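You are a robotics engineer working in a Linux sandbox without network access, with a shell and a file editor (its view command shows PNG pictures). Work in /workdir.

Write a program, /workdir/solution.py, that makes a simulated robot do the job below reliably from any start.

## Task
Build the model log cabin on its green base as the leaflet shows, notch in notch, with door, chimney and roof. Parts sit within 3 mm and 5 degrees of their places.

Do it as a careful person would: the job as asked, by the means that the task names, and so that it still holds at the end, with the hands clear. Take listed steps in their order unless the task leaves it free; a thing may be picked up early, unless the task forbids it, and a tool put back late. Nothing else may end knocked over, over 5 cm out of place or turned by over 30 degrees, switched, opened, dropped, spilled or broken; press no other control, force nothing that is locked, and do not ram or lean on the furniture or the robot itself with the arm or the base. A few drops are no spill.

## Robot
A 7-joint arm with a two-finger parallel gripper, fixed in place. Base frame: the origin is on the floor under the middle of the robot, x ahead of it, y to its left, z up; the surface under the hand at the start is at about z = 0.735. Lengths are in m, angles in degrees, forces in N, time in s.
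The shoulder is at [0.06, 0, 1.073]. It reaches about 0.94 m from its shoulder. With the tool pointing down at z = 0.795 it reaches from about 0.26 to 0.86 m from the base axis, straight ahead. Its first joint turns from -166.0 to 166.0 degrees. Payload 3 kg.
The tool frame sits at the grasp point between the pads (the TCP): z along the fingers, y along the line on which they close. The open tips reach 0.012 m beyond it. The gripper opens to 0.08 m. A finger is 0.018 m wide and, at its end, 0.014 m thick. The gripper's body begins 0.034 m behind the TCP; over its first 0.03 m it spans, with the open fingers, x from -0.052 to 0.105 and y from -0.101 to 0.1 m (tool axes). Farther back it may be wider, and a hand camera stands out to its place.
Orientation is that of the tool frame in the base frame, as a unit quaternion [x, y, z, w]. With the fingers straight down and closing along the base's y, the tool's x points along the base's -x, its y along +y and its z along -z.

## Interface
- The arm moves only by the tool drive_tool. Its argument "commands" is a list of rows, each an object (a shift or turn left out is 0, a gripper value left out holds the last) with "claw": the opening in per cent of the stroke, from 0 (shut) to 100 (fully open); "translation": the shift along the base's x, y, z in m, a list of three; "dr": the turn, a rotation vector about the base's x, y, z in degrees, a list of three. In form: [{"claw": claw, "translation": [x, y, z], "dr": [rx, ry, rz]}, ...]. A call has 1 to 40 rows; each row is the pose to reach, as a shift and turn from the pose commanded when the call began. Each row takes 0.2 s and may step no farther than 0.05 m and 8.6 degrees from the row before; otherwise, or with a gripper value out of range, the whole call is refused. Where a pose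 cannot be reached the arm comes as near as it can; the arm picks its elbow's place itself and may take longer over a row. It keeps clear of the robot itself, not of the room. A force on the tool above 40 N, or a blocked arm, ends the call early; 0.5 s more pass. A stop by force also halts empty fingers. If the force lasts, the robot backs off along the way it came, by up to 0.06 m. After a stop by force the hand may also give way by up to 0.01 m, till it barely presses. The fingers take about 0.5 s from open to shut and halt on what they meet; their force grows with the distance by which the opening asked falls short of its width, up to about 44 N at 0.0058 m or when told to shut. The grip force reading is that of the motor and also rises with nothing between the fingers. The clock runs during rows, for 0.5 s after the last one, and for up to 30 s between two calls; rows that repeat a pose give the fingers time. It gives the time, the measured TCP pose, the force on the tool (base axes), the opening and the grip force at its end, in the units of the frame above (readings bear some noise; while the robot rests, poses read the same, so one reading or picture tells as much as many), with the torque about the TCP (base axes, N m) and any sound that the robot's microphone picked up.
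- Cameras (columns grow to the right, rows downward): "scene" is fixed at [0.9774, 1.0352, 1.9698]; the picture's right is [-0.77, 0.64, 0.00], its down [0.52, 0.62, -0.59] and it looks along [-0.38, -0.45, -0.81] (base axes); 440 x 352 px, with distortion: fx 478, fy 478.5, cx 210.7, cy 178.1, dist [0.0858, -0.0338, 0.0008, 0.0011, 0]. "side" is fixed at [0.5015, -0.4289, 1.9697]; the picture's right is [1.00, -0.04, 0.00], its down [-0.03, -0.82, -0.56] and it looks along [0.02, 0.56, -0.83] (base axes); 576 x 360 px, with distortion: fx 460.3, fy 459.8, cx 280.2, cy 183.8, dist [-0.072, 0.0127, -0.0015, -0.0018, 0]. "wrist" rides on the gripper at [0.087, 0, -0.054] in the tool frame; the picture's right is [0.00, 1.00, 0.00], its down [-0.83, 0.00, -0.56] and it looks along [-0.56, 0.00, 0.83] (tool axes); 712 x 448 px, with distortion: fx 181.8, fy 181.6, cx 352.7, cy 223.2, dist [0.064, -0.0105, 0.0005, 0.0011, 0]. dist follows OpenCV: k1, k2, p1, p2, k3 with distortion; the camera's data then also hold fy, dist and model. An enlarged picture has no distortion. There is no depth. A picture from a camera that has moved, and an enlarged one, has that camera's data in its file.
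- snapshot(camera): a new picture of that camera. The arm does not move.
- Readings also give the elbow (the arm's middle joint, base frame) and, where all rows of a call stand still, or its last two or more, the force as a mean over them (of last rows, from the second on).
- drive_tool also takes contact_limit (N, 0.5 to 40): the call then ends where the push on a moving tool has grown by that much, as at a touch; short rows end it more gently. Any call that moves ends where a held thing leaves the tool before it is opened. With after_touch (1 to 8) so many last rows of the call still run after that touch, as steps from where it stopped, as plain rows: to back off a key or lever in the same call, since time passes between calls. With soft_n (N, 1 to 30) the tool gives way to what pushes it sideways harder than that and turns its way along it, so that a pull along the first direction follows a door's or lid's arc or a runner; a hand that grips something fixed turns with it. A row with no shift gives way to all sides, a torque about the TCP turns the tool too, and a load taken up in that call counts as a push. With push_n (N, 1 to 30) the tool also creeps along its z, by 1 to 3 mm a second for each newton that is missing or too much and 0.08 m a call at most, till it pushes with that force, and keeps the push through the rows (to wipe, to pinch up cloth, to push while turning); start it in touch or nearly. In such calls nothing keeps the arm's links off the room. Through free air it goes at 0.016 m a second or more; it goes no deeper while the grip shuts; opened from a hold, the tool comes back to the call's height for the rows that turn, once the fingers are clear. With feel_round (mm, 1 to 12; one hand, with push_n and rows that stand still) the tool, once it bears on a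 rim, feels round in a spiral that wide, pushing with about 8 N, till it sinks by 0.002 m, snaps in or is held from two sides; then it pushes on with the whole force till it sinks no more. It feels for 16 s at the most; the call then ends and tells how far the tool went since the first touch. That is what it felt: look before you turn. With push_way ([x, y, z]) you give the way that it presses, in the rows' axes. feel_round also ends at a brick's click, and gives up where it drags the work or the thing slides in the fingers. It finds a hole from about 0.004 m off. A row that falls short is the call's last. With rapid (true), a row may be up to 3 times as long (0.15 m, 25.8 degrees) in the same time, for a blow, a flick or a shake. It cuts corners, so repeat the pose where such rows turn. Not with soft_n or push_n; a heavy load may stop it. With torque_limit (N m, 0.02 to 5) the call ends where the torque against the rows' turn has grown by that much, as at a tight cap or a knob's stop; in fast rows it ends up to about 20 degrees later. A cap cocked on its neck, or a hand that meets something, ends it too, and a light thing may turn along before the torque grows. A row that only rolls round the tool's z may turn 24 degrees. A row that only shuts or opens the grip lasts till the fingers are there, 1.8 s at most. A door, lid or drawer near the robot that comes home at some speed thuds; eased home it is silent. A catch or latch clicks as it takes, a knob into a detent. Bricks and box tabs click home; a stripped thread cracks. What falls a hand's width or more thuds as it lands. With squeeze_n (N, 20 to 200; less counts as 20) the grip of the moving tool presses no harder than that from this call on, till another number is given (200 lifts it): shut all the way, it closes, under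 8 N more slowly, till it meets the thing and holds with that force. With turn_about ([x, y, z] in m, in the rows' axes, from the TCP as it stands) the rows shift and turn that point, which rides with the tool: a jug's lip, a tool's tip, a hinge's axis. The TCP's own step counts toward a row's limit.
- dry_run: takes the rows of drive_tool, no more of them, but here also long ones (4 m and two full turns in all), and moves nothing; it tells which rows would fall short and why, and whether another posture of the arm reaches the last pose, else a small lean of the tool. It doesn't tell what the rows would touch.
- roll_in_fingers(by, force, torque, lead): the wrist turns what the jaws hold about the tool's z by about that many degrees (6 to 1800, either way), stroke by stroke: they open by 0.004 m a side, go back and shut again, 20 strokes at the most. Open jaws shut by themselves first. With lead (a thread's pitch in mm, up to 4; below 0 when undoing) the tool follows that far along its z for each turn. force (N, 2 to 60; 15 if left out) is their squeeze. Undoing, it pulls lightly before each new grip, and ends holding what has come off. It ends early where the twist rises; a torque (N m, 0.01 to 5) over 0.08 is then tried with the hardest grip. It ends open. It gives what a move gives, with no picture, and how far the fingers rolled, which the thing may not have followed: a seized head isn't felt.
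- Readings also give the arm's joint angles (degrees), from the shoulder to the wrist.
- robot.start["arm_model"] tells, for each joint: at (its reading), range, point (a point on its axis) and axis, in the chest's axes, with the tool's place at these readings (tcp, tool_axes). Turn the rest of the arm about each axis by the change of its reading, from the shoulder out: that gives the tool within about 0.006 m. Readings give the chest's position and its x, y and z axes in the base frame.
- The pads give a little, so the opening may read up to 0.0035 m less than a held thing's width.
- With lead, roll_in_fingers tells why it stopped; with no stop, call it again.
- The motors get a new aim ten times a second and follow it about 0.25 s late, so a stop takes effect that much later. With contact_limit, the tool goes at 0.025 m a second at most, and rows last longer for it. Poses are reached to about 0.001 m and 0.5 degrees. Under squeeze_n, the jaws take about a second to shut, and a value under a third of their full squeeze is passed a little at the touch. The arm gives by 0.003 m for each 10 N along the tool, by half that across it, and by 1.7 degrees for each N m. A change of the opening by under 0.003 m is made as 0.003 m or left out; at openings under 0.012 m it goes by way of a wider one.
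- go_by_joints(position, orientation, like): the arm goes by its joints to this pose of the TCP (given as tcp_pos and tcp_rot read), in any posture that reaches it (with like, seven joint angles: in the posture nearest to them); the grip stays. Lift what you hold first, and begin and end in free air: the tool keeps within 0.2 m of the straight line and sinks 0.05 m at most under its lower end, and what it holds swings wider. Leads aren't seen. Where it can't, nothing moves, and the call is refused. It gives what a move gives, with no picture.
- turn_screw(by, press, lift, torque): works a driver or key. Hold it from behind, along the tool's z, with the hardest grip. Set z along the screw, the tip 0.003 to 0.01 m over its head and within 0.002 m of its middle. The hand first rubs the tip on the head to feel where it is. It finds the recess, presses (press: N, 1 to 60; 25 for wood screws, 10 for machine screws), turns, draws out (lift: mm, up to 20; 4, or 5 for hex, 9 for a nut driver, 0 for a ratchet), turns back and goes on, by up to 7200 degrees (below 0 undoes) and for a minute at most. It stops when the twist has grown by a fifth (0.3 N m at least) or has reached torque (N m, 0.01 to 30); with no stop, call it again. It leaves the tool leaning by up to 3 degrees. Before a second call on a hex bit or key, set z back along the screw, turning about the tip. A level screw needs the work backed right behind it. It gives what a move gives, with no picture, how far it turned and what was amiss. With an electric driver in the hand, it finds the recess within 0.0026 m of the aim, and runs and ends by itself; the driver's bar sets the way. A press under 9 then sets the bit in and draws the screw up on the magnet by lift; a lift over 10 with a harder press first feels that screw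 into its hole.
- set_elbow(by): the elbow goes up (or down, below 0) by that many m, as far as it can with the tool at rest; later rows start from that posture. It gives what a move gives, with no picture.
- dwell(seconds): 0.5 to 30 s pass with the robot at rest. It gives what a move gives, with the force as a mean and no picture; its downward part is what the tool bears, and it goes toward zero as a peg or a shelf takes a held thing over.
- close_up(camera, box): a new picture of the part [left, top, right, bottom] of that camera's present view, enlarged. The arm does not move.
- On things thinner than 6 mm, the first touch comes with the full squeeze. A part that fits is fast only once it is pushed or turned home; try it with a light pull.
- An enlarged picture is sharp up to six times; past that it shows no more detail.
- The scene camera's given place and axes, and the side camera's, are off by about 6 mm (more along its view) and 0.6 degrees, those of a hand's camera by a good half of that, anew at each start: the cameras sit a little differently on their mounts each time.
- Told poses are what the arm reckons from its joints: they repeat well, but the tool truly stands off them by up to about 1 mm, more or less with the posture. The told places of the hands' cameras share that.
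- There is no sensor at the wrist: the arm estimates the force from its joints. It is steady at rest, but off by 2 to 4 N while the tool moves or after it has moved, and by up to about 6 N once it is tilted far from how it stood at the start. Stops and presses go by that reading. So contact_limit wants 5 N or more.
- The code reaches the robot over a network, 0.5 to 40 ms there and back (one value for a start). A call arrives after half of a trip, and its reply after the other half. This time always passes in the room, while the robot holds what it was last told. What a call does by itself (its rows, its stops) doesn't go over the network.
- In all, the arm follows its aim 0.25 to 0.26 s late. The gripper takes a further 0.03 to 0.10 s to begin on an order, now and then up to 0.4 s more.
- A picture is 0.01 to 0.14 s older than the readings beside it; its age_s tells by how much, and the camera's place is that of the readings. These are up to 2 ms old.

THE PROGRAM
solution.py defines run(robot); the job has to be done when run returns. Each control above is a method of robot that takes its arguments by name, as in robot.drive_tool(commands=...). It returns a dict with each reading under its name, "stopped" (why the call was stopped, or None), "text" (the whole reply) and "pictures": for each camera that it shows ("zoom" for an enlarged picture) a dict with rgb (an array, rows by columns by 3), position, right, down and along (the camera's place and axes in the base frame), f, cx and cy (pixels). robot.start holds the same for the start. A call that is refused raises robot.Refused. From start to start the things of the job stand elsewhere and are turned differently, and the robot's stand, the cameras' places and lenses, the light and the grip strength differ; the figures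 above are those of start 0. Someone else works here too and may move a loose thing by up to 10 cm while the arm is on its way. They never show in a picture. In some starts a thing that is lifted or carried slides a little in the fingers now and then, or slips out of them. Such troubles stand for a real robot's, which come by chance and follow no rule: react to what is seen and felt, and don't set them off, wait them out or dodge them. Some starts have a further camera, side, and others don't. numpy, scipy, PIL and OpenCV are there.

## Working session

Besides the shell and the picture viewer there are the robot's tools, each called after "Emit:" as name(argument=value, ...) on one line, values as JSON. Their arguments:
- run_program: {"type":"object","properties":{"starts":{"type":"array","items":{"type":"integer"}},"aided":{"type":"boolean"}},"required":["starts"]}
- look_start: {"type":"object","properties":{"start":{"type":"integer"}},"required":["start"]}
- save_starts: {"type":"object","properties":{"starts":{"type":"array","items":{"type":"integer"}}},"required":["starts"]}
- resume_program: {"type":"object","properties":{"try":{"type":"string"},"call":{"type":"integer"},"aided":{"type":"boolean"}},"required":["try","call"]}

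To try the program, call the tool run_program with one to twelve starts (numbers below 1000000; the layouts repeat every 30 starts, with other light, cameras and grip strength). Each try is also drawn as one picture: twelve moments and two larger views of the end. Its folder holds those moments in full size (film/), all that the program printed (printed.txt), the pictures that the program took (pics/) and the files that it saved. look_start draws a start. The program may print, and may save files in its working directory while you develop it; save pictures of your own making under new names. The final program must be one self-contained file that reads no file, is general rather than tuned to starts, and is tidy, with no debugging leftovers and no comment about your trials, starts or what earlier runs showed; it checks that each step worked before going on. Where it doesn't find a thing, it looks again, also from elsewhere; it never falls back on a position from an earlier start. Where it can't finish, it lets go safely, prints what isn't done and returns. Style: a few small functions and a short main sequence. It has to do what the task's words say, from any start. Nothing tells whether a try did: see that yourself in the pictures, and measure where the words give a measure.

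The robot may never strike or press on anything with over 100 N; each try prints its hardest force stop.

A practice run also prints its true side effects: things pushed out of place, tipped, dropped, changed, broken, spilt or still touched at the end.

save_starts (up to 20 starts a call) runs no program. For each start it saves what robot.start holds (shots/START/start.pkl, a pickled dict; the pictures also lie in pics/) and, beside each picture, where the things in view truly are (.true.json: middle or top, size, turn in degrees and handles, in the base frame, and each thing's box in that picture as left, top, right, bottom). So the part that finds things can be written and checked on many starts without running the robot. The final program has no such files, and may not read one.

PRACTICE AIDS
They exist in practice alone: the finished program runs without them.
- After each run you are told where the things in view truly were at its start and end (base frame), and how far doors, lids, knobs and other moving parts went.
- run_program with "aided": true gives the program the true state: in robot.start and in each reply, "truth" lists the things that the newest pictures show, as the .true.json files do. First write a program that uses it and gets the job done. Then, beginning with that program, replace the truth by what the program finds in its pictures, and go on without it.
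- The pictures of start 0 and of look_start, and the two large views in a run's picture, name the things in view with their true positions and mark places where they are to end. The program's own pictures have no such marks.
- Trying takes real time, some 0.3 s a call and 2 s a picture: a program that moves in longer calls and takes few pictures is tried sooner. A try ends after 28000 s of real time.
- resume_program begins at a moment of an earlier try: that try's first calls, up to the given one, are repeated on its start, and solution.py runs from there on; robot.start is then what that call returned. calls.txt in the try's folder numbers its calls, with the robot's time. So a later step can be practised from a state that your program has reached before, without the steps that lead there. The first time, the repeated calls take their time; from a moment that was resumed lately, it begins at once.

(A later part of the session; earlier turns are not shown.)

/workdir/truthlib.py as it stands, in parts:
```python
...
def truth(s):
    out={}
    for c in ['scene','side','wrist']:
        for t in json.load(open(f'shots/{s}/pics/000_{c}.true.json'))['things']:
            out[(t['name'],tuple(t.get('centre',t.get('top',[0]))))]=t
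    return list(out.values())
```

View /workdir/tmp/m.png

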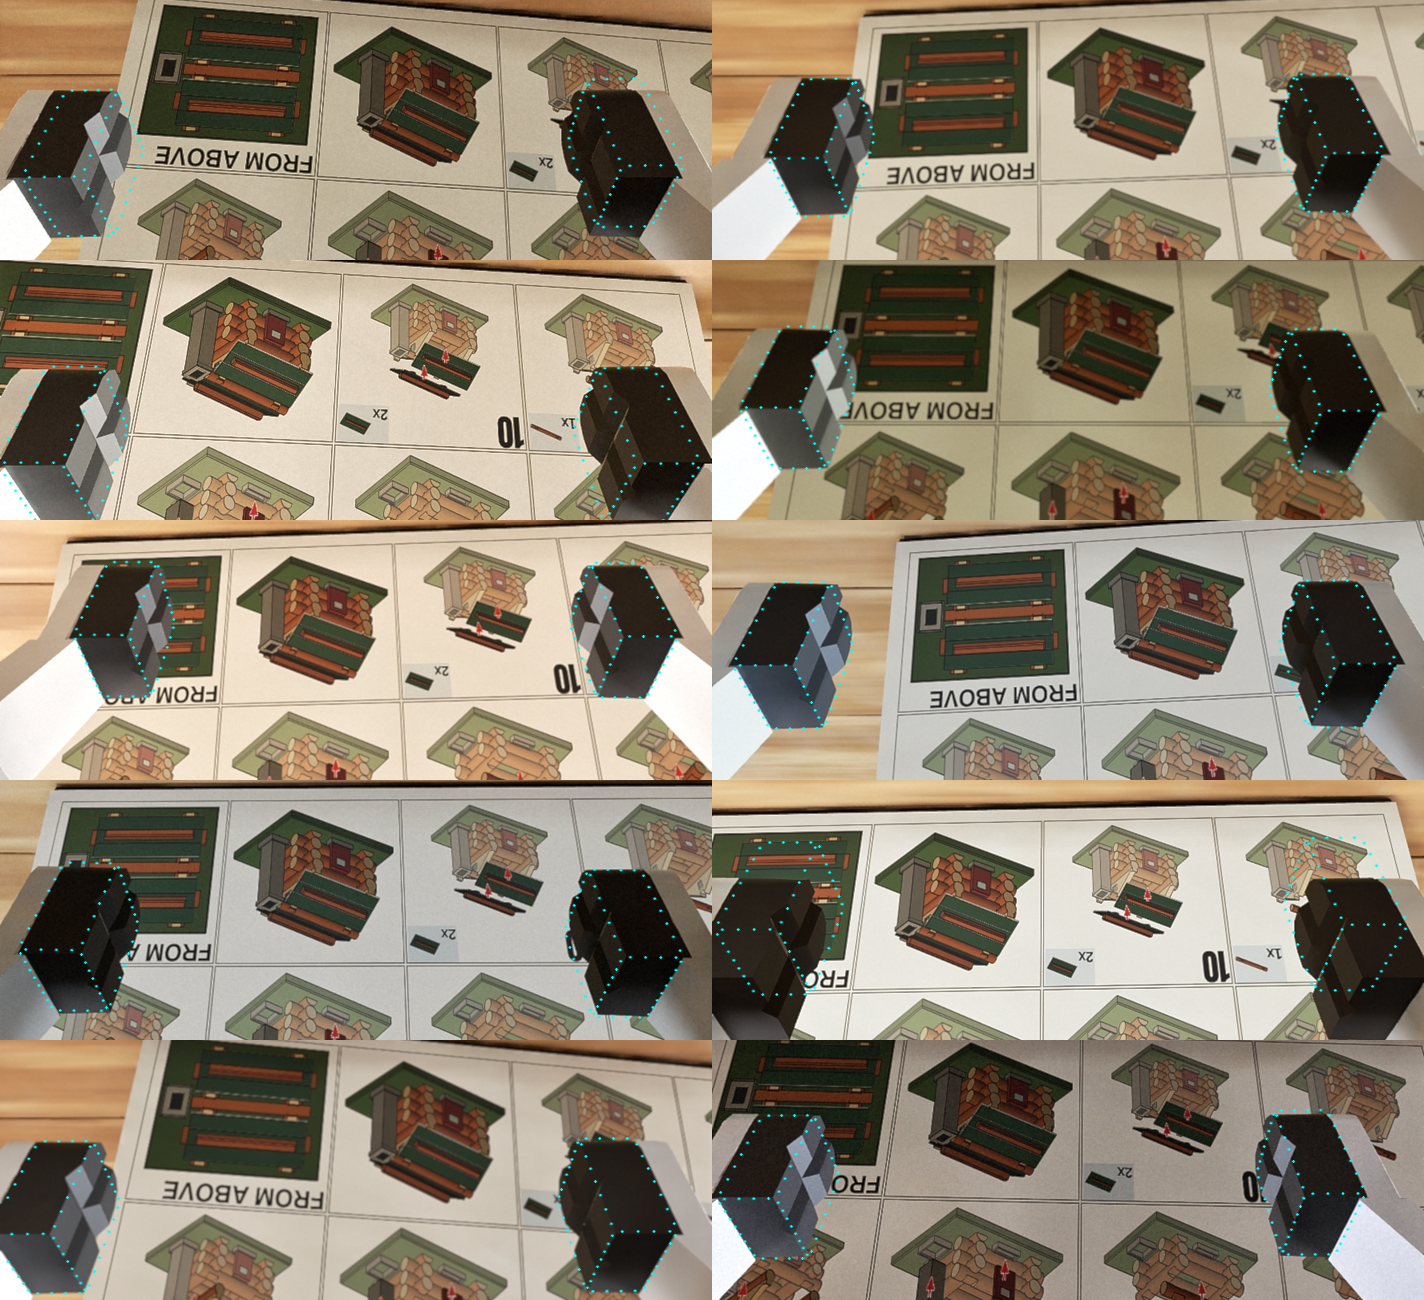

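```bash
cd /workdir && ls && cat src/a_geom.py && cat src/b_kit.py
```

```text
devlib.py
dims.py
dv.py
exp10.py
lib.py
mont.py
old
pics
runs
shots
solution.py
src
start0
t1.py
t10.py
t2.py
t3.py
t4.py
t5.py
t6.py
t7.py
t8.py
t9.py
tmp
truthlib.py
"""Builds the model log cabin.

Every thing is known as a solid model. The hand camera finds the models by their edges and colours. Each part
is then gripped in a way that is free of collisions at both ends, measured in the hand over its place,
lowered by feel, let go and checked.
"""
import functools
import itertools

import cv2
import numpy as np
from scipy.spatial import ConvexHull
from scipy.spatial.transform import Rotation

MM = 0.001
inv = np.linalg.inv
norm = np.linalg.norm


# ---------------------------------------------------------------- Poses and solids

def pose(at=(0, 0, 0), x=0.0, y=0.0, z=0.0):
    """A 4x4 pose: turned about x, then y, then z (degrees), and put at a point."""
    T = np.eye(4)
    T[:3, :3] = Rotation.from_euler("xyz", [x, y, z], degrees=True).as_matrix()
    T[:3, 3] = at
    return T


def shift(x=0.0, y=0.0, z=0.0):
    """A shift in mm, as a pose."""
    T = np.eye(4)
    T[:3, 3] = x * MM, y * MM, z * MM
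    return T


def nudge(step):
    """The pose of a shift and a rotation vector (radians)."""
    T = np.eye(4)
    T[:3, :3] = cv2.Rodrigues(np.asarray(step[3:6], float))[0]
    T[:3, 3] = step[:3]
    return T


def turn(A, B):
    """The rotation vector (degrees, base axes) that leads from one pose to another."""
    return Rotation.from_matrix(B[:3, :3] @ A[:3, :3].T).as_rotvec(degrees=True)


def apply(T, points):
    return points @ T[:3, :3].T + T[:3, 3]


def unit(v):
    return v / np.maximum(norm(v, axis=-1, keepdims=True), 1e-12)


def block(x, y, z):
    """The corners of a box given by its spans in mm."""
    return np.array(list(itertools.product(x, y, z))) * MM


def bevelled(x, y, z, width, height):
    """A box whose edges at the second z are bevelled."""
    narrow = [np.add(span, (width, -width)) for span in (x, y)]
    return np.vstack([block(x, y, (z[0], z[1] - height * np.sign(z[1] - z[0]))), block(*narrow, z[1:])])


def slab(outline, thickness):
    """An outline of (x, z) in mm, drawn out along y."""
    return np.array([(x, y, z) for x, z in outline for y in (-thickness / 2, thickness / 2)]) * MM


def rod(x, radius, z):
    """A round piece along x, cut flat to the span z."""
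    lo, hi = np.arcsin(np.clip(np.array(z) / radius, -1, 1))
    angles = np.linspace(lo, hi, 1 + round((hi - lo) / np.pi * 12))
    return np.array([(end, side * radius * np.cos(a), radius * np.sin(a))
                     for end in x for side in (-1, 1) for a in angles]) * MM


def notched(half, radius, notch, width, cut, rest=(-99, 99)):
    """A log along x with notches at +-notch, where only the span of z named by cut is left."""
    ends = [-half, -notch - width / 2, -notch + width / 2, notch - width / 2, notch + width / 2, half]
    return [rod(ends[i:i + 2], radius, cut if i % 2 else rest) for i in range(5)]


def moved(T, solids):
    return [apply(T, corners) for corners in solids]


def mirrored(*solids):
    """The solids and their copies half a turn about z."""
    return [*solids, *moved(pose(z=180), solids)]


class Shape:
    """A union of convex solids, given as lists of corner points under the names of their paints."""

    def __init__(self, **paints):
        self.planes, samples, names = [], [], []
        for name, solids in paints.items():
            hulls = [ConvexHull(corners) for corners in solids]
            planes = [np.unique(h.equations.round(7), axis=0) for h in hulls]
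            edges = np.vstack([self.edge_samples(h) for h in hulls])
            point, n1, n2 = edges[:, 0], edges[:, 2], edges[:, 3]
            probes = [point + 0.2 * MM * (0.35 * unit(n1 + n2) + side * unit(n1 - n2)) for side in (-1, 1)]
            samples.append(edges[np.all([self.distance(p, planes) > 0 for p in probes], axis=0)])
            names += [name] * len(samples[-1])
            self.planes += planes
        self.point, self.tangent, self.n1, self.n2 = np.vstack(samples).transpose(1, 0, 2)
        self.paint = np.array([list(PAINTS).index(name) for name in names])
        self.sharp = np.sum(self.n1 * self.n2, axis=1) < 0.9
        self.inner = self.point - 3 * MM * unit(self.n1 + self.n2)
        self.corners = np.vstack([corners for solids in paints.values() for corners in solids])
        self.low, self.high = self.corners.min(0), self.corners.max(0)

    @staticmethod
    def edge_samples(hull):
        """Rows of (point, tangent, the two faces' normals) along the edges of a hull."""
        rows = []
        for i, (triangle, neighbours) in enumerate(zip(hull.simplices, hull.neighbors)):
            for k, j in enumerate(neighbours):
                n1, n2 = hull.equations[[i, j], :3]
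                a, b = hull.points[np.delete(triangle, k)]
                if i < j and n1 @ n2 < 0.9999:
                    count = int(norm(b - a) / (2.5 * MM)) + 1
                    along = a + (b - a) * (np.arange(count)[:, None] + 0.5) / count
                    rows.append(np.stack(np.broadcast_arrays(along, unit(b - a), n1, n2), axis=1))
        return np.vstack(rows)

    def distance(self, points, planes=None):
        """About how far points (in the shape's frame) lie outside it; below 0 inside."""
        return np.min([(points @ p[:, :3].T + p[:, 3]).max(-1) for p in planes or self.planes], axis=0)

    def hides(self, points, eye):
        """Which points (in the shape's frame) it hides from the eye."""
        hidden = np.zeros(len(points), bool)
        for p in self.planes:
            outside = points @ p[:, :3].T + p[:, 3] + 0.15 * MM
            slope = (eye - points) @ p[:, :3].T + 1e-12
            cut = -outside / slope
            hidden |= np.where(slope < 0, cut, 0).max(1).clip(0) < np.where(slope > 0, cut, 1).min(1).clip(None, 1)
        return hidden

    def outline(self, eye):
        """Indices of the edge samples that show from the eye (in the shape's frame)."""
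        facing1, facing2 = (np.sum(n * (eye - self.point), axis=1) > 0 for n in (self.n1, self.n2))
        index = np.flatnonzero((facing1 ^ facing2) | (facing1 & self.sharp))
        return index[~self.hides(self.point[index], eye)]


# How well a Lab colour suits each paint: 0 or less not at all, 1 or more fully.
PAINTS = {
    "log": lambda L, a, b: np.minimum((a - 4) / 10, (b - 0.6 * a) / 6),
    "red": lambda L, a, b: np.minimum((a - 10) / 10, (1.3 * a - b) / 6),
    "green": lambda L, a, b: (-a - 3) / 6,
    "pale": lambda L, a, b: (b - 2) / 8,
    "grey": lambda L, a, b: (24 - np.hypot(a, b)) / 10,
    "black": lambda L, a, b: (40 - L) / 15,
    "any": lambda L, a, b: np.ones_like(a),
}


# ---------------------------------------------------------------- The kit (mm)

def socket(x, y, height):
    """A rim with a lead-in round an opening of the given half sizes."""
    def wall(inner, length):
        outline = [(0, 0), (4.3, 0), (4.3, height), (1.5, height), (0, height - 1.5)]
        return slab([(inner + u, z) for u, z in outline], 2 * length + 8.6)
    return mirrored(wall(x, y), apply(pose(z=90), wall(y, x)))


@functools.cache
def hand(gap):
    """The gripper in the tool's frame, opened by that many mm."""
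    g = gap / 2
    pad = block((-9, 9), (g, g + 9), (-3.4, 12))
    finger = [block((-9, 9), (g + 9, g + 14), (-3.4, 12)), block((-10.5, 10.5), (g + 11, g + 26), (-34, -20)),
              np.vstack([block((-9, 9), (g + 8, g + 15), [-3.4]), block((-10.5, 10.5), (g + 17, g + 26), [-20])])]
    body = np.vstack([block((-18, 18), (-100, 100), [-34]), block((-22, 22), (-104, 104), [-44]),
                      block((-32, 32), (-104, 104), (-75, -105))])
    boxes = [block((-54, -29), (-15, 15), (-85, -44)), block((-45, 45), (-45, 45), (-160, -105))]
    return Shape(any=mirrored(pad), grey=[*mirrored(*finger), body, *boxes])


PADS = Shape(black=mirrored(*moved(shift(y=44.5), [slab([(-9, -5.6), (9, -5.6), (9, 9.8), (-9, 9.8)], 9)])))
CAMERA = Shape(any=[block((72, 115), (-15, 15), (-87, -48)), block((30, 80), (-8, 8), (-105, -70))])
BASE = Shape(
    green=[bevelled((-105.3, 132.4), (-92, 92), (-18, 0), 1.6, 3.5)],
    log=mirrored(*moved(shift(x=60) @ pose(z=90), notched(75, 12, 45, 25.3, (0, 5.6), (0, 99)))),
    grey=moved(shift(y=-67.1), socket(20.5, 4.5, 10)) + moved(shift(x=107.2), socket(15.5, 18.5, 12)))
MAT = Shape(grey=[block((-438, 438), (-148, 148), (0, 9))])
LEAFLET = Shape(grey=moved(pose(x=-30), [block((-210, 210), (0, 2), (0, 297))]))
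LONG = Shape(log=notched(90, 12, 60, 25.4, (-5.6, 5.6)))
SHORT = Shape(log=notched(75, 12, 45, 25.4, (-5.6, 5.6)))
RIDGE = Shape(log=notched(85, 7.9, 60, 15.3, (-4.1, 4.1)))
GABLE = Shape(
    log=notched(83, 11.8, 45, 25.4, (-5.6, 99)),
    pale=mirrored(slab([(8.6, 5), (75.3, 5), (75.3, 14.3), (8.6, 51.2)], 14.5), block((0, 8.6), (-7.25, 7.25), (5, 43.3)),
                  slab([(75.3, 5), (83, 5), (83, 19.7), (77.8, 19.7), (75.3, 14.3)], 14.5)),
    any=[block((-9, 9), (-7.5, 7.5), (18.3, 36.6))])
PANEL = Shape(
    green=[block((-82.5, 82.5), (-35, 35), (0, 4.8))],
    log=[bevelled((-70, 70), (-6, 6), (4.8, 17.8), 2, 2)],
    any=mirrored(bevelled((41, 51), (-20, 20), (0, -6.2), 2.5, 3)))
DOOR = Shape(red=[block((-20, 20), (-4, 4), (0, 58))], any=[block((-10.3, 10.3), (-4.3, 4.3), (35.8, 50.2))])
CHIMNEY = Shape(grey=[block((-15, 15), (-18, 18), (0, 121.6)), block((-17, 17), (-20, 20), (121.6, 129))],
                any=[block((-9, 9), (-12, 12), (128, 129.2))])
```

```bash
cd /workdir && cat src/c_view.py && cat src/d_kin.py && cat lib.py && cat devlib.py
```

```text
# ---------------------------------------------------------------- Seeing

def edge_tensor(lab):
    """For each pixel the squared colour gradient, as a vector of twice its angle."""
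    gx, gy = (cv2.Scharr(lab, cv2.CV_32F, dx, 1 - dx) / 32 for dx in (1, 0))
    return np.dstack([(gx * gx - gy * gy).sum(2), 2 * (gx * gy).sum(2)])


def paint_fits(lab):
    return np.clip([suits(*np.moveaxis(lab, -1, 0)) for suits in PAINTS.values()], 0, 1)


def sample(image, pixels):
    pixels = pixels.astype(np.float32)
    return cv2.remap(image, pixels[..., 0], pixels[..., 1], cv2.INTER_CUBIC, borderMode=cv2.BORDER_REPLICATE)


def camera_pose(picture):
    T = np.eye(4)
    T[:3] = np.column_stack([picture[key] for key in ("right", "down", "along", "position")])
    return T


class View:
    """An enlarged (so undistorted) picture, with its camera's pose and the things that hide others in it."""

    def __init__(self, picture, mount=np.eye(4), screens=()):
        self.f, self.centre = picture["f"], np.array([picture["cx"], picture["cy"]])
        self.T, self.screens = camera_pose(picture) @ mount, list(screens)
        self.lab = cv2.cvtColor(cv2.GaussianBlur(np.float32(picture["rgb"]) / 255, (0, 0), 0.9), cv2.COLOR_RGB2Lab)
        self.tensor = edge_tensor(self.lab)

    def project(self, points):
        """Pixels and depths of points."""
        local = (points - self.T[:3, 3]) @ self.T[:3, :3]
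        depth = np.maximum(local[..., 2:], 1e-3)
        return self.centre + self.f * local[..., :2] / depth, depth[..., 0]

    def holds(self, points):
        pixels = self.project(points)[0]
        return np.all((pixels > 3) & (pixels < np.array(self.lab.shape[1::-1]) - 4), axis=-1)

    def grain(self, T):
        """The size of a pixel at a pose."""
        return self.project(T[:3, 3])[1] / self.f

    def visible(self, shape, T, others=()):
        """Indices of the shape's edge samples that this view would show if it stood at T."""
        index = shape.outline(apply(inv(T), self.T[:3, 3]))
        index = index[self.holds(apply(T, shape.point[index]))]
        for screen, at in [*self.screens, *others]:
            back = inv(at)
            index = index[~screen.hides(apply(back @ T, shape.point[index]), apply(back, self.T[:3, 3]))]
        return index

    def edges_near(self, points, tangents, reach):
        """Searches across model edges. Gives each one's direction of search in space, and the
        offsets (m) and strengths (0 to 1) of the picture's edges that run alike."""
        pixels, depth = self.project(points)
        along = unit(self.project(points + MM * tangents)[0] - pixels)
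        normal = np.column_stack([-along[:, 1], along[:, 0]])
        count = int(min(reach * self.f / np.median(depth), 80)) + 4
        steps = np.arange(-count, count + 1)
        found = sample(self.tensor, pixels[:, None] + steps[:, None] * normal[:, None])
        nx, ny = normal.T[..., None]
        energy = found[..., 0] * (nx * nx - ny * ny) + found[..., 1] * 2 * nx * ny
        profile = np.sqrt(np.maximum(3 * energy - 2 * norm(found, axis=2), 0))
        before, peak, after = profile[:, :-2], profile[:, 1:-1], profile[:, 2:]
        strength = np.where((peak > before) & (peak >= after), peak ** 2 / (peak ** 2 + 1.5 ** 2), 0)
        offset = steps[1:-1] + np.clip((after - before) / np.maximum(2 * (2 * peak - before - after), 1e-6), -1, 1)
        best = np.argsort(-strength, axis=1)[:, :6]
        slant = -np.sum(normal * (pixels - self.centre), axis=1) / self.f
        across = np.column_stack([normal, slant]) @ self.T[:3, :3].T
        size = norm(across, axis=1, keepdims=True)
        offset = np.take_along_axis(offset, best, 1) * depth[:, None] / self.f / size
        return across / size, offset, np.take_along_axis(strength, best, 1)


def levers(T, points, directions):
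    """How far points go along their directions for a small step of the frame T."""
    directions = directions @ T[:3, :3]
    return np.hstack([directions, np.cross(apply(inv(T), points), directions)])


def best_step(rows, blur, slack, so_far):
    """The step that lays edge samples on the picture edges near them. rows: (levers, offsets, strengths)
    for each view. slack: how freely each of the step's values may go beyond the steps so far."""
    jacobian, offset, strength = (np.vstack(column) for column in zip(*rows))
    hold, step = np.diag((2 * blur / np.array(slack)) ** 2), np.zeros(len(slack))
    for _ in range(8):
        miss = offset - (jacobian @ step)[:, None]
        weight = strength * np.exp(-0.5 * (miss / blur) ** 2)
        weight /= weight.sum(1, keepdims=True) + 0.15
        step += np.linalg.solve((jacobian.T * weight.sum(1)) @ jacobian + hold,
                                jacobian.T @ (weight * miss).sum(1) - hold @ (so_far + step))
    return step


def blurs(doubt, grain):
    """Ever finer tolerances, from the doubt about a pose down to a pixel."""
    return np.geomspace(doubt, grain, 2 + max(0, round(np.log2(doubt / grain))))


FREE = (0.02, 0.02, 0.02, 0.5, 0.5, 0.5)
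LEVEL = (0.05, 0.05, 0.0002, 0.0005, 0.0005, 0.5)


def fit(shape, T, views, doubt=4 * MM, others=(), slack=FREE):
    """Moves a shape from about T till its edges lie on those in the pictures."""
    total = np.zeros(6)
    for blur in blurs(doubt, max(0.25 * MM, np.mean([view.grain(T) for view in views]))):
        rows = []
        for view in views:
            index = view.visible(shape, T, others)
            if len(index):
                points = apply(T, shape.point[index])
                across, *edges = view.edges_near(points, shape.tangent[index] @ T[:3, :3].T, 2.5 * blur)
                rows.append((levers(T, points, across), *edges))
        if rows:
            step = best_step(rows, blur, slack, total)
            T, total = T @ nudge(step), total + step
    return T


def balance(tangents):
    """Weights that let the few edges across a thing count about as much as the many along it."""
    weights = np.sum((tangents @ tangents.T) ** 8, axis=1) ** -0.7
    return weights / weights.sum()


def likeness(shape, T, views, others=()):
    """How well the pictures bear out the edges and paints of a shape at T, from 0 to 1."""
    total, count = 0.0, 20
    for view in views:
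        index = view.visible(shape, T, others)
        if len(index) > 10:
            blur = max(0.35 * MM, view.grain(T))
            tangents = shape.tangent[index] @ T[:3, :3].T
            _, offset, strength = view.edges_near(apply(T, shape.point[index]), tangents, 3 * blur)
            edges = balance(tangents) @ np.max(strength * np.exp(-0.5 * (offset / blur) ** 2), axis=1)
            colours = paint_fits(sample(view.lab, view.project(apply(T, shape.inner[index]))[0][None])[0])
            total += len(index) * edges * colours[shape.paint[index], np.arange(len(index))].mean()
            count += len(index)
    return total / count


def search(view, ground, half, wanted):
    """Slides the outlines of shapes over the picture, rectified to a patch of ground with these half sizes.
    wanted: (shape, its poses at the patch's origin, how many to find). Gives (score, shape, pose) for each."""
    cell, rim = 2.5 * MM, 90
    nx, ny = (int(h / cell) for h in half)
    xs, ys = (np.arange(-2 * (n + rim), 2 * (n + rim)) * cell / 2 - cell / 4 for n in (nx, ny))

    @functools.cache
    def level(height):
        points = apply(ground, np.dstack([*np.meshgrid(xs, ys), np.full((len(ys), len(xs)), height * MM)]))
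        lab = sample(view.lab, view.project(points)[0])
        tensor = edge_tensor(lab)
        tensor = cv2.GaussianBlur(tensor / (norm(tensor, axis=2, keepdims=True) + 3 ** 2), (0, 0), 1.5)
        inside = view.holds(points)
        return [cv2.resize(m * inside, None, fx=0.5, fy=0.5, interpolation=cv2.INTER_AREA)
                for m in (tensor[..., 0], tensor[..., 1], *paint_fits(lab))]

    def window(point, channel):
        i, j = np.round(point[:2] / cell).astype(int) + rim
        return level(6 * round(point[2] / (6 * MM)))[channel][j:j + 2 * ny, i:i + 2 * nx]

    found = []
    for shape, poses, count in wanted:
        best, which = np.zeros((2, 2 * ny, 2 * nx), np.float32)
        for k, T in enumerate(poses):
            index, weights = plan_outline(shape, tuple(T[2, :3].round(3)))
            tangents = shape.tangent[index] @ T[:3, :3].T
            angles = 2 * np.arctan2(tangents[:, 1], tangents[:, 0])
            edges, colours = np.zeros((2, *best.shape), np.float32)
            for point, angle, weight in zip(apply(T, shape.point[index]), angles, weights):
                cv2.scaleAdd(window(point, 0), -weight * np.cos(angle), edges, edges)
                cv2.scaleAdd(window(point, 1), -weight * np.sin(angle), edges, edges)
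            for point, paint in zip(apply(T, shape.inner[index[::3]]), shape.paint[index[::3]]):
                colours += window(point, 2 + paint)
            score = edges * (colours / len(index[::3])) ** 2
            which[score > best] = k
            np.maximum(best, score, out=best)
        peaks = np.argwhere((best == cv2.dilate(best, np.ones((15, 15)))) & (best > 0.05))
        for j, i in sorted(peaks, key=lambda peak: -best[tuple(peak)])[:count]:
            found.append((best[j, i], shape, ground @ pose(((i - nx) * cell, (j - ny) * cell, 0)) @ poses[int(which[j, i])]))
    return found


@functools.cache
def plan_outline(shape, up):
    """Some sixty edge samples that show when a shape is seen from far above, and their weights."""
    index = shape.outline(10 * np.array(up) + 0.01)
    index = index[(abs(shape.tangent[index] @ up) < 0.7) & (shape.point[index] @ up < 0.135)]
    index = np.random.default_rng(0).permutation(index)[:90]
    flat = shape.tangent[index] - np.outer(shape.tangent[index] @ up, up)
    return index, balance(unit(flat))


def calibrate(base, views, pads):
    """Finds how the hand camera truly sits on its mount, from views of the base with the hand turned
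    different ways and one of the finger pads. Gives the correction and the base's pose."""
    total, mount = np.zeros(12), np.eye(4)
    for blur in [6 * MM, *blurs(6 * MM, 0.4 * MM)]:
        rows = []
        for view in views:
            index = view.visible(BASE, base)
            points = apply(base, BASE.point[index])
            across, *edges = view.edges_near(points, BASE.tangent[index] @ base[:3, :3].T, 2.5 * blur)
            rows.append((np.hstack([levers(base, points, across), -levers(view.T, points, across)]), *edges))
        step = best_step(rows, blur, (0.05, 0.05, 0.05, 1e-4, 1e-4, 0.5, 0.005, 0.005, 0.005, 0.02, 0.02, 0.02), total)
        base, mount, total = base @ nudge(step[:6]), mount @ nudge(step[6:]), total + step
        for view in [*views, pads]:
            view.T = view.T @ nudge(step[6:])
    tool = pads.screens.pop()[1]
    sunk = max(np.arange(-12, 12, 0.25), key=lambda z: likeness(PADS, tool @ shift(z=z), [pads]))
    return mount @ inv(pads.T) @ shift(z=sunk) @ pads.T, shift(z=sunk) @ base
class Kinematics:
    """The arm's joints as the robot describes them at the start."""

    def __init__(self, start):
        model = start["arm_model"]
        self.zero, self.limits = np.radians(model["at"]), np.radians(model["range"]) + [0.06, -0.06]
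        self.points = np.array(model["point"]) + start["chest position"]
        self.axes = unit(np.array(model["axis"]))
        self.tool = pose(np.array(model["tcp"]) + start["chest position"])
        self.tool[:3, :3] = Rotation.from_matrix(np.transpose(model["tool_axes"])).as_matrix()
        self.shoulder = self.points[0]

    def forward(self, joints):
        """The tool's pose, and a point on and the direction of each joint's axis."""
        R, shift, points, axes = np.eye(3), np.zeros(3), [], []
        for point, axis, angle in zip(self.points, self.axes, joints - self.zero):
            points.append(R @ point + shift)
            axes.append(R @ axis)
            R = R @ cv2.Rodrigues(axis * angle)[0]
            shift = points[-1] - R @ point
        T = pose(shift)
        T[:3, :3] = R
        return T @ self.tool, np.array(points), np.array(axes)

    def solve(self, goal, joints=None):
        """Joint angles with the elbow up that put the tool at a pose, or None."""
        x, y = goal[:2, 3] - self.shoulder[:2]
        heading = np.arctan2(y, x)
        twist = (heading - np.arctan2(-goal[1, 0], -goal[0, 0]) + 3.93) % (2 * np.pi) - 3.93
        rest = np.array([heading, 0.4, 0, 1.9, 0, 0.8, twist])
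        joints = rest if joints is None else joints
        for count in range(40):
            T, points, axes = self.forward(joints)
            miss = np.r_[goal[:3, 3] - T[:3, 3], 0.3 * cv2.Rodrigues(goal[:3, :3] @ T[:3, :3].T)[0][:, 0]]
            if norm(miss) < 0.3 * MM and count > 3:
                return joints
            J = np.hstack([np.cross(axes, T[:3, 3] - points), 0.3 * axes]).T
            back = J.T @ inv(J @ J.T + 1e-5 * np.eye(6))
            ease = -joints * [0, 0, 0.5, 0, 0.1, 0, 0] * (count < 12)
            step = back @ (miss - J @ ease) + ease
            joints = np.clip(joints + step / max(1, abs(step).max() / 0.4), *self.limits.T)
            joints[3] = max(joints[3], 0.6)
        return None
import sys,time,glob,os
for f in ('a_geom','b_kit','c_view'): exec(open(f'/workdir/src/{f}.py').read())
from dv import load; from mont import mont; from truthlib import truth
np.set_printoptions(suppress=True,linewidth=200)
NAME={globals()[k]:k for k in 'BASE MAT LEAFLET LONG SHORT RIDGE GABLE PANEL DOOR CHIMNEY'.split()}
def show(T): return np.r_[T[:3,3]*1e3,Rotation.from_matrix(T[:3,:3]).as_euler('xyz',degrees=True)].round(1)
def wrist_view(p,s,mount=np.eye(4),gap=80):
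    import pickle
    st=pickle.load(open(f'/workdir/shots/{s}/start.pkl','rb')); T=pose(st['tcp_pos']); T[:3,:3]=Rotation.from_quat(st['tcp_rot']).as_matrix()
    tool=camera_pose(p)@inv(inv(T)@camera_pose(st['pictures']['wrist']))
    v=View(p,mount,[(hand(gap),tool)]); v.rgb=p['rgb']; v.tool=tool; return v
def draw(v,items,s=1,im=None,col=(255,255,0)):
    if im is None: im=cv2.resize(v.rgb[:,:,::-1],None,fx=s,fy=s,interpolation=cv2.INTER_CUBIC)
    for shape,T in items:
        i=v.visible(shape,T,[o for o in items if o[1] is not T])
        for p in v.project(apply(T,shape.point[i]))[0]: cv2.circle(im,tuple(np.round(((p+.5)*s-.5)*8).astype(int)),6,col,-1,cv2.LINE_AA,3)
    return im
def zooms(run): return [load(f) for f in sorted(glob.glob(f'/workdir/runs/{run}/pics/*zoom.png'))]
def truebase(s):
    b=[t for t in truth(s) if 'base' in t['name']][0]
    return pose((*b['centre'][:2],.762),z=b['yaw'])@pose((-.0135,0,0))
class Arm:
    def __init__(s,robot):
        s.robot=robot; s.r=robot.start; s.w=robot.start['pictures']['wrist']; s.kin=Kinematics(robot.start)
        C=np.eye(4); C[:3]=np.column_stack([s.w[k] for k in ("right", "down", "along", "position")])
        s.cam=inv(s.T)@C; s.cmd=s.T
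    @property
    def T(s):
        T=pose(s.r['tcp_pos']); T[:3,:3]=Rotation.from_quat(s.r['tcp_rot']).as_matrix(); return T
    def rep(s,tag,G):
        T=s.T; F=s.kin.forward(np.radians(s.r['joint angles']))[0]
        print(tag,'t',s.r['t'],'err',np.round((T-G)[:3,3]*1e3,1),np.round(Rotation.from_matrix(T[:3,:3]@G[:3,:3].T).as_rotvec(degrees=True),2),'fk',np.round((F-T)[:3,3]*1e3,1),s.r['stopped'],s.r['joint angles'],s.r['contact_force'],s.r['finger_gap'],s.r['grasp_force'])
    def jump(s,G):
        q=s.kin.solve(G)
        if q is None: print('no ik',G[:3,3]); return
        try: s.r=s.robot.go_by_joints(position=G[:3,3].tolist(),orientation=Rotation.from_matrix(G[:3,:3]).as_quat().tolist(),like=np.degrees(q).tolist())
        except s.robot.Refused as e: print('refused',e); return
        s.cmd=G; s.rep('jump '+str(np.degrees(q).round(0)),G)
    def go(s,G,claw=None,step=.04,**kw):
        d=(G-s.cmd)[:3,3]; w=Rotation.from_matrix(G[:3,:3]@s.cmd[:3,:3].T).as_rotvec(degrees=True)
        n=int(max(norm(d)/step,norm(w)/8))+1
        rows=[{'translation':(d*k/n).tolist(),'dr':(w*k/n).tolist()} for k in list(range(1,n+1))+[n]]
        if claw is not None:
            for r in rows: r['claw']=claw
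        s.r=s.robot.drive_tool(commands=rows,**kw); s.cmd=G if not s.r['stopped'] else s.T
        s.rep('go',G); return s.r
    def look(s,c,h,cam='wrist'):
        w=s.robot.start['pictures'][cam]
        C=np.eye(4); C[:3]=np.column_stack([w[k] for k in ("right", "down", "along", "position")])
        if cam=='wrist': C=s.T@s.cam
        q=apply(inv(C),np.array(c)+np.array([[a,b,d] for a in(-1,1) for b in(-1,1) for d in(-1,1)])*h)
        uv=cv2.projectPoints(q,np.zeros(3),np.zeros(3),np.array([[w['f'],0,w['cx']],[0,w['fy'],w['cy']],[0,0,1]]),w['dist'])[0][:,0]
        H,W=w['rgb'].shape[:2]
        box=np.clip(np.r_[uv.min(0),uv.max(0)],0,[W-1,H-1,W-1,H-1])
        try: return s.robot.close_up(camera=cam,box=[int(v) for v in box])['pictures']['zoom']
        except s.robot.Refused as e: print('refused',e)
def tool(at,yaw=0,pitch=0,roll=0): return pose(at,z=yaw)@pose(y=180)@pose(y=pitch)@pose(x=roll)
```

```bash
cd /workdir && cat t8.py && cat t9.py && cat exp10.py && cat truthlib.py && cat mont.py
```

```text
t0=__import__('time').time()
exec(open('lib.py').read())
print('load',time.time()-t0,{NAME[k]:len(k.point) for k in NAME})
def lying(shape,*rests,period=180):
    out=[]
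    for R in rests:
        c=apply(R,shape.corners); mid=(c.min(0)+c.max(0))/2
        out+=[pose(z=a)@pose((-mid[0],-mid[1],-c[:,2].min()))@R for a in range(0,period,4)]
    return out
I=np.eye(4)
W=[(LONG,lying(LONG,I),8),(SHORT,lying(SHORT,I),8),(RIDGE,lying(RIDGE,I),3),(GABLE,lying(GABLE,I),4),(PANEL,lying(PANEL,I),2),(DOOR,lying(DOOR,I),2),(CHIMNEY,lying(CHIMNEY,I)+lying(CHIMNEY,pose(x=90),pose(y=90),period=360),3)]
s=int(sys.argv[1]); P=zooms(f'010_start{s}'); B=truebase(s); V=[wrist_view(p,s) for p in P[1:7]]
for v,(x,y) in zip(V,[(-340,-140),(-340,100),(340,-140),(340,100),(0,-140),(0,100)]):
    t0=time.time(); F=search(v,B@shift(x,y,-22),(.28,.18),W); print('t',time.time()-t0)
    for sc,sh,T in sorted(F,key=lambda f:-f[0])[:14]: print('   ',round(sc,2),NAME[sh],show(inv(B)@T)[[0,1,3,4,5]])
    if x>0: break
exec(open('lib.py').read())
from dv import ortho
ims=[]
for s in (0,1,7,10,12,16,18,22,24,26):
    P=zooms(f'010_start{s}'); V=[wrist_view(p,s) for p in P[7:10]]; F=wrist_view(P[11],s)
    m,b=calibrate(truebase(s),V,F); V=[wrist_view(p,s,m) for p in P[7:10]]; F=wrist_view(P[11],s,m); F.screens=[]
    print(s,show(m),show(inv(truebase(s))@b),[round(float(likeness(BASE,b,[v])),2) for v in V],likeness(PADS,F.tool,[F]),show(inv(F.tool)@fit(PADS,F.tool,[F],.5*MM,slack=(.01,.01,1e-6,1e-6,1e-6,1e-6)))[:2]); np.save(f'tmp/mount_{s}.npy',np.array([m,b]))
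    ims.append(draw(F,[(PADS,F.tool)])[120:380])
mont(ims,'tmp/m.png',2)
def run(robot):
    a=Arm(robot)
    b=[t for t in robot.start['truth'] if 'base' in t['name']][0]
    B=pose((*b['centre'][:2],.762),z=b['yaw'])@pose((-.0135,0,0))
    h,w=robot.start['pictures']['scene']['rgb'].shape[:2]
    robot.close_up(camera='scene',box=[0,0,w-1,h-1])
    a.go(pose((0,0,1.13-a.cmd[2,3]))@a.cmd)
    def box(x,y,z):
        w=robot.start['pictures']['wrist']; C=a.T@a.cam
        q=apply(inv(C)@B,block(x,y,z))
        uv=cv2.projectPoints(q,np.zeros(3),np.zeros(3),np.array([[w['f'],0,w['cx']],[0,w['fy'],w['cy']],[0,0,1]]),w['dist'])[0][:,0]
        H,W=w['rgb'].shape[:2]
        box=np.clip(np.r_[uv.min(0),uv.max(0)],0,[W-1,H-1,W-1,H-1])
        robot.close_up(camera='wrist',box=[int(v) for v in box])
    for x in (-340,340,0):
        a.jump(B@tool((x*MM,-.09,.37),90))
        box((x-260,x+260),(-300,20),(-20,)); box((x-280,x+280),(-60,300),(-20,60 if x else 280))
    for yaw in (0,180,90):
        a.jump(B@tool((0.013,-.03,.17),yaw)@pose((-.03,0,0))); box((-115,142),(-100,100),(-18,10))
    a.look(a.T[:3,3]+[0,0,.003],[.03,.03,.01])
    robot.close_up(camera='wrist',box=[235,240,470,340])
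import json,glob,numpy as np
def truth(s):
    out={}
    for c in ['scene','side','wrist']:
        for t in json.load(open(f'shots/{s}/pics/000_{c}.true.json'))['things']:
            out[(t['name'],tuple(t.get('centre',t.get('top',[0]))))]=t
    return list(out.values())
import sys,cv2,numpy as np
def mont(files,out,cols=3,scale=1.0):
    ims=[cv2.imread(f) if isinstance(f,str) else f for f in files]
    ims=[cv2.resize(i,None,fx=scale,fy=scale,interpolation=cv2.INTER_CUBIC if scale>1 else cv2.INTER_AREA) for i in ims]
    h=max(i.shape[0] for i in ims); w=max(i.shape[1] for i in ims)
    rows=(len(ims)+cols-1)//cols
    M=np.zeros((rows*h,cols*w,3),np.uint8)
    for k,i in enumerate(ims):
        M[k//cols*h:k//cols*h+i.shape[0],k%cols*w:k%cols*w+i.shape[1]]=i
        if isinstance(files[k],str): cv2.putText(M,files[k].split('/')[-1][:-4],(k%cols*w+3,k//cols*h+14),0,0.5,(255,255,0),1)
    cv2.imwrite(out,M)
if __name__=='__main__':
    mont(sys.argv[4:],sys.argv[1],int(sys.argv[2]),float(sys.argv[3]))
```

```bash
cd /workdir && ls runs runs/010_start7 runs/010_start7/pics && python3 mont.py tmp/m.png 3 0.8 runs/010_start7/pics/*zoom.png; cat dv.py; python3 -c "
from truthlib import *
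for t in truth(7): print(t)
"
```

```text
runs:
003_start1
004_start3
005_start3
006_start3
007_start3
008_start3
009_start3
010_start0
010_start1
010_start10
010_start12
010_start16
010_start18
010_start22
010_start24
010_start26
010_start7

runs/010_start7:
calls.txt
film
film.png
pics
printed.txt
solution.py

runs/010_start7/pics:
000_scene.json
000_scene.png
000_side.json
000_side.png
000_wrist.json
000_wrist.png
001_zoom.json
001_zoom.png
004_zoom.json
004_zoom.png
005_zoom.json
005_zoom.png
008_zoom.json
008_zoom.png
009_zoom.json
009_zoom.png
011_zoom.json
011_zoom.png
012_zoom.json
012_zoom.png
014_zoom.json
014_zoom.png
017_zoom.json
017_zoom.png
019_zoom.json
019_zoom.png
020_zoom.json
020_zoom.png
021_zoom.json
021_zoom.png
import json,glob,cv2,numpy as np
def load(f):
    d=json.load(open(f[:-4]+'.json'))
    d={k:(np.array(v,float) if isinstance(v,list) else v) for k,v in d.items()}
    d['rgb']=cv2.imread(f)[:,:,::-1].copy(); d['file']=f
    return d
def pics(run,kind='zoom'): return [load(f) for f in sorted(glob.glob(f'runs/{run}*/pics/*{kind}.png'))]
def proj(p,X):
    q=(X-p['position'])@np.array([p['right'],p['down'],p['along']]).T
    xy=q[...,:2]/q[...,2:]
    if 'dist' in p:
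        k1,k2,p1,p2,_=p['dist']; x,y=xy[...,0],xy[...,1]; r=x*x+y*y; k=1+k1*r+k2*r*r
        xy=np.stack([x*k+2*p1*x*y+p2*(r+2*x*x),y*k+p1*(r+2*y*y)+2*p2*x*y],-1)
    return xy*[p['f'],p.get('fy',p['f'])]+[p['cx'],p['cy']]
def ortho(p,o,u,v,su,sv,res=.00025,grid=.01):
    a=np.arange(-su,su,res); b=np.arange(sv,-sv,-res)
    X=np.array(o)+a[None,:,None]*np.array(u)+b[:,None,None]*np.array(v)
    uv=proj(p,X).astype(np.float32)
    im=cv2.remap(p['rgb'][:,:,::-1],uv[...,0],uv[...,1],cv2.INTER_CUBIC)
    if grid:
        o=im.copy()
        for k in range(-int(su/grid),int(su/grid)+1):
            x=int(round((k*grid+su)/res)); cv2.line(o,(x,0),(x,im.shape[0]),(255,255,0),1); cv2.putText(im,str(round(k*grid*1e3)),(x+1,10),0,.3,(255,255,255))
        for k in range(-int(sv/grid),int(sv/grid)+1):
            y=int(round((sv-k*grid)/res)); cv2.line(o,(0,y),(im.shape[1],y),(255,255,0),1); cv2.putText(im,str(round(k*grid*1e3)),(0,y-1),0,.3,(255,255,255))
        im=cv2.addWeighted(im,.75,o,.25,0)
    return im
{'name': 'model cabin base', 'centre': [0.367, 0.447, 0.759], 'size': [0.237, 0.184, 0.03], 'yaw': -45.0, 'tilt': 0, 'foot_top_z': [0.744, 0.774], 'box': [328, 213, 436, 294]}
{'name': 'long toy log', 'centre': [-0.038, 0.775, 0.747], 'size': [0.18, 0.023, 0.023], 'yaw': 53.0, 'tilt': 0, 'foot_top_z': [0.735, 0.758], 'box': [587, 1, 659, 114]}
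{'name': 'long toy log', 'centre': [0.111, 0.533, 0.756], 'size': [0.18, 0.023, 0.023], 'yaw': -45.0, 'tilt': 0, 'foot_top_z': [0.744, 0.767], 'box': [394, 127, 486, 203]}
{'name': 'short toy log', 'centre': [0.416, 0.159, 0.756], 'size': [0.15, 0.023, 0.023], 'yaw': -45.0, 'tilt': 0, 'foot_top_z': [0.744, 0.767], 'box': [263, 255, 300, 288]}
{'name': 'short toy log', 'centre': [0.451, 0.194, 0.756], 'size': [0.15, 0.023, 0.023], 'yaw': -45.0, 'tilt': 0, 'foot_top_z': [0.744, 0.767], 'box': [278, 264, 314, 295]}
{'name': 'long toy log', 'centre': [0.146, 0.568, 0.756], 'size': [0.18, 0.023, 0.023], 'yaw': -45.0, 'tilt': 0, 'foot_top_z': [0.744, 0.767], 'box': [407, 148, 497, 216]}
{'name': 'long toy log', 'centre': [0.182, 0.604, 0.756], 'size': [0.18, 0.023, 0.023], 'yaw': -45.0, 'tilt': 0, 'foot_top_z': [0.744, 0.767], 'box': [420, 167, 508, 228]}
{'name': 'short toy log', 'centre': [0.486, 0.229, 0.756], 'size': [0.15, 0.023, 0.023], 'yaw': -45.0, 'tilt': 0, 'foot_top_z': [0.744, 0.767], 'box': [291, 272, 327, 302]}
{'name': 'short toy log', 'centre': [0.522, 0.265, 0.756], 'size': [0.15, 0.023, 0.023], 'yaw': -45.0, 'tilt': 0, 'foot_top_z': [0.744, 0.767], 'box': [304, 279, 339, 307]}
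{'name': 'long toy log', 'centre': [0.217, 0.639, 0.756], 'size': [0.18, 0.023, 0.023], 'yaw': -45.0, 'tilt': 0, 'foot_top_z': [0.744, 0.767], 'box': [431, 183, 517, 240]}
{'name': 'long toy log', 'centre': [0.261, 0.772, 0.752], 'size': [0.18, 0.023, 0.023], 'yaw': 3.0, 'tilt': 3, 'foot_top_z': [0.735, 0.768], 'box': [496, 193, 550, 258]}
{'name': 'toy gable', 'centre': [0.557, 0.3, 0.775], 'size': [0.166, 0.023, 0.062], 'yaw': -45.0, 'tilt': 0, 'foot_top_z': [0.744, 0.806], 'box': [314, 285, 352, 317]}
{'name': 'toy roof panel', 'centre': [0.022, 0.659, 0.756], 'size': [0.165, 0.07, 0.024], 'yaw': 45.0, 'tilt': 0, 'foot_top_z': [0.744, 0.768], 'box': [479, 44, 568, 165]}
{'name': 'toy gable', 'centre': [0.592, 0.336, 0.775], 'size': [0.166, 0.023, 0.062], 'yaw': -45.0, 'tilt': 0, 'foot_top_z': [0.744, 0.806], 'box': [325, 293, 363, 323]}
{'name': 'toy roof panel', 'centre': [0.544, 0.066, 0.756], 'size': [0.165, 0.07, 0.024], 'yaw': -117.0, 'tilt': 0, 'foot_top_z': [0.744, 0.768], 'box': [232, 284, 289, 312]}
{'name': 'toy ridge pole', 'centre': [0.253, 0.335, 0.752], 'size': [0.17, 0.015, 0.015], 'yaw': -45.0, 'tilt': 0, 'foot_top_z': [0.744, 0.759], 'box': [315, 202, 366, 247]}
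```

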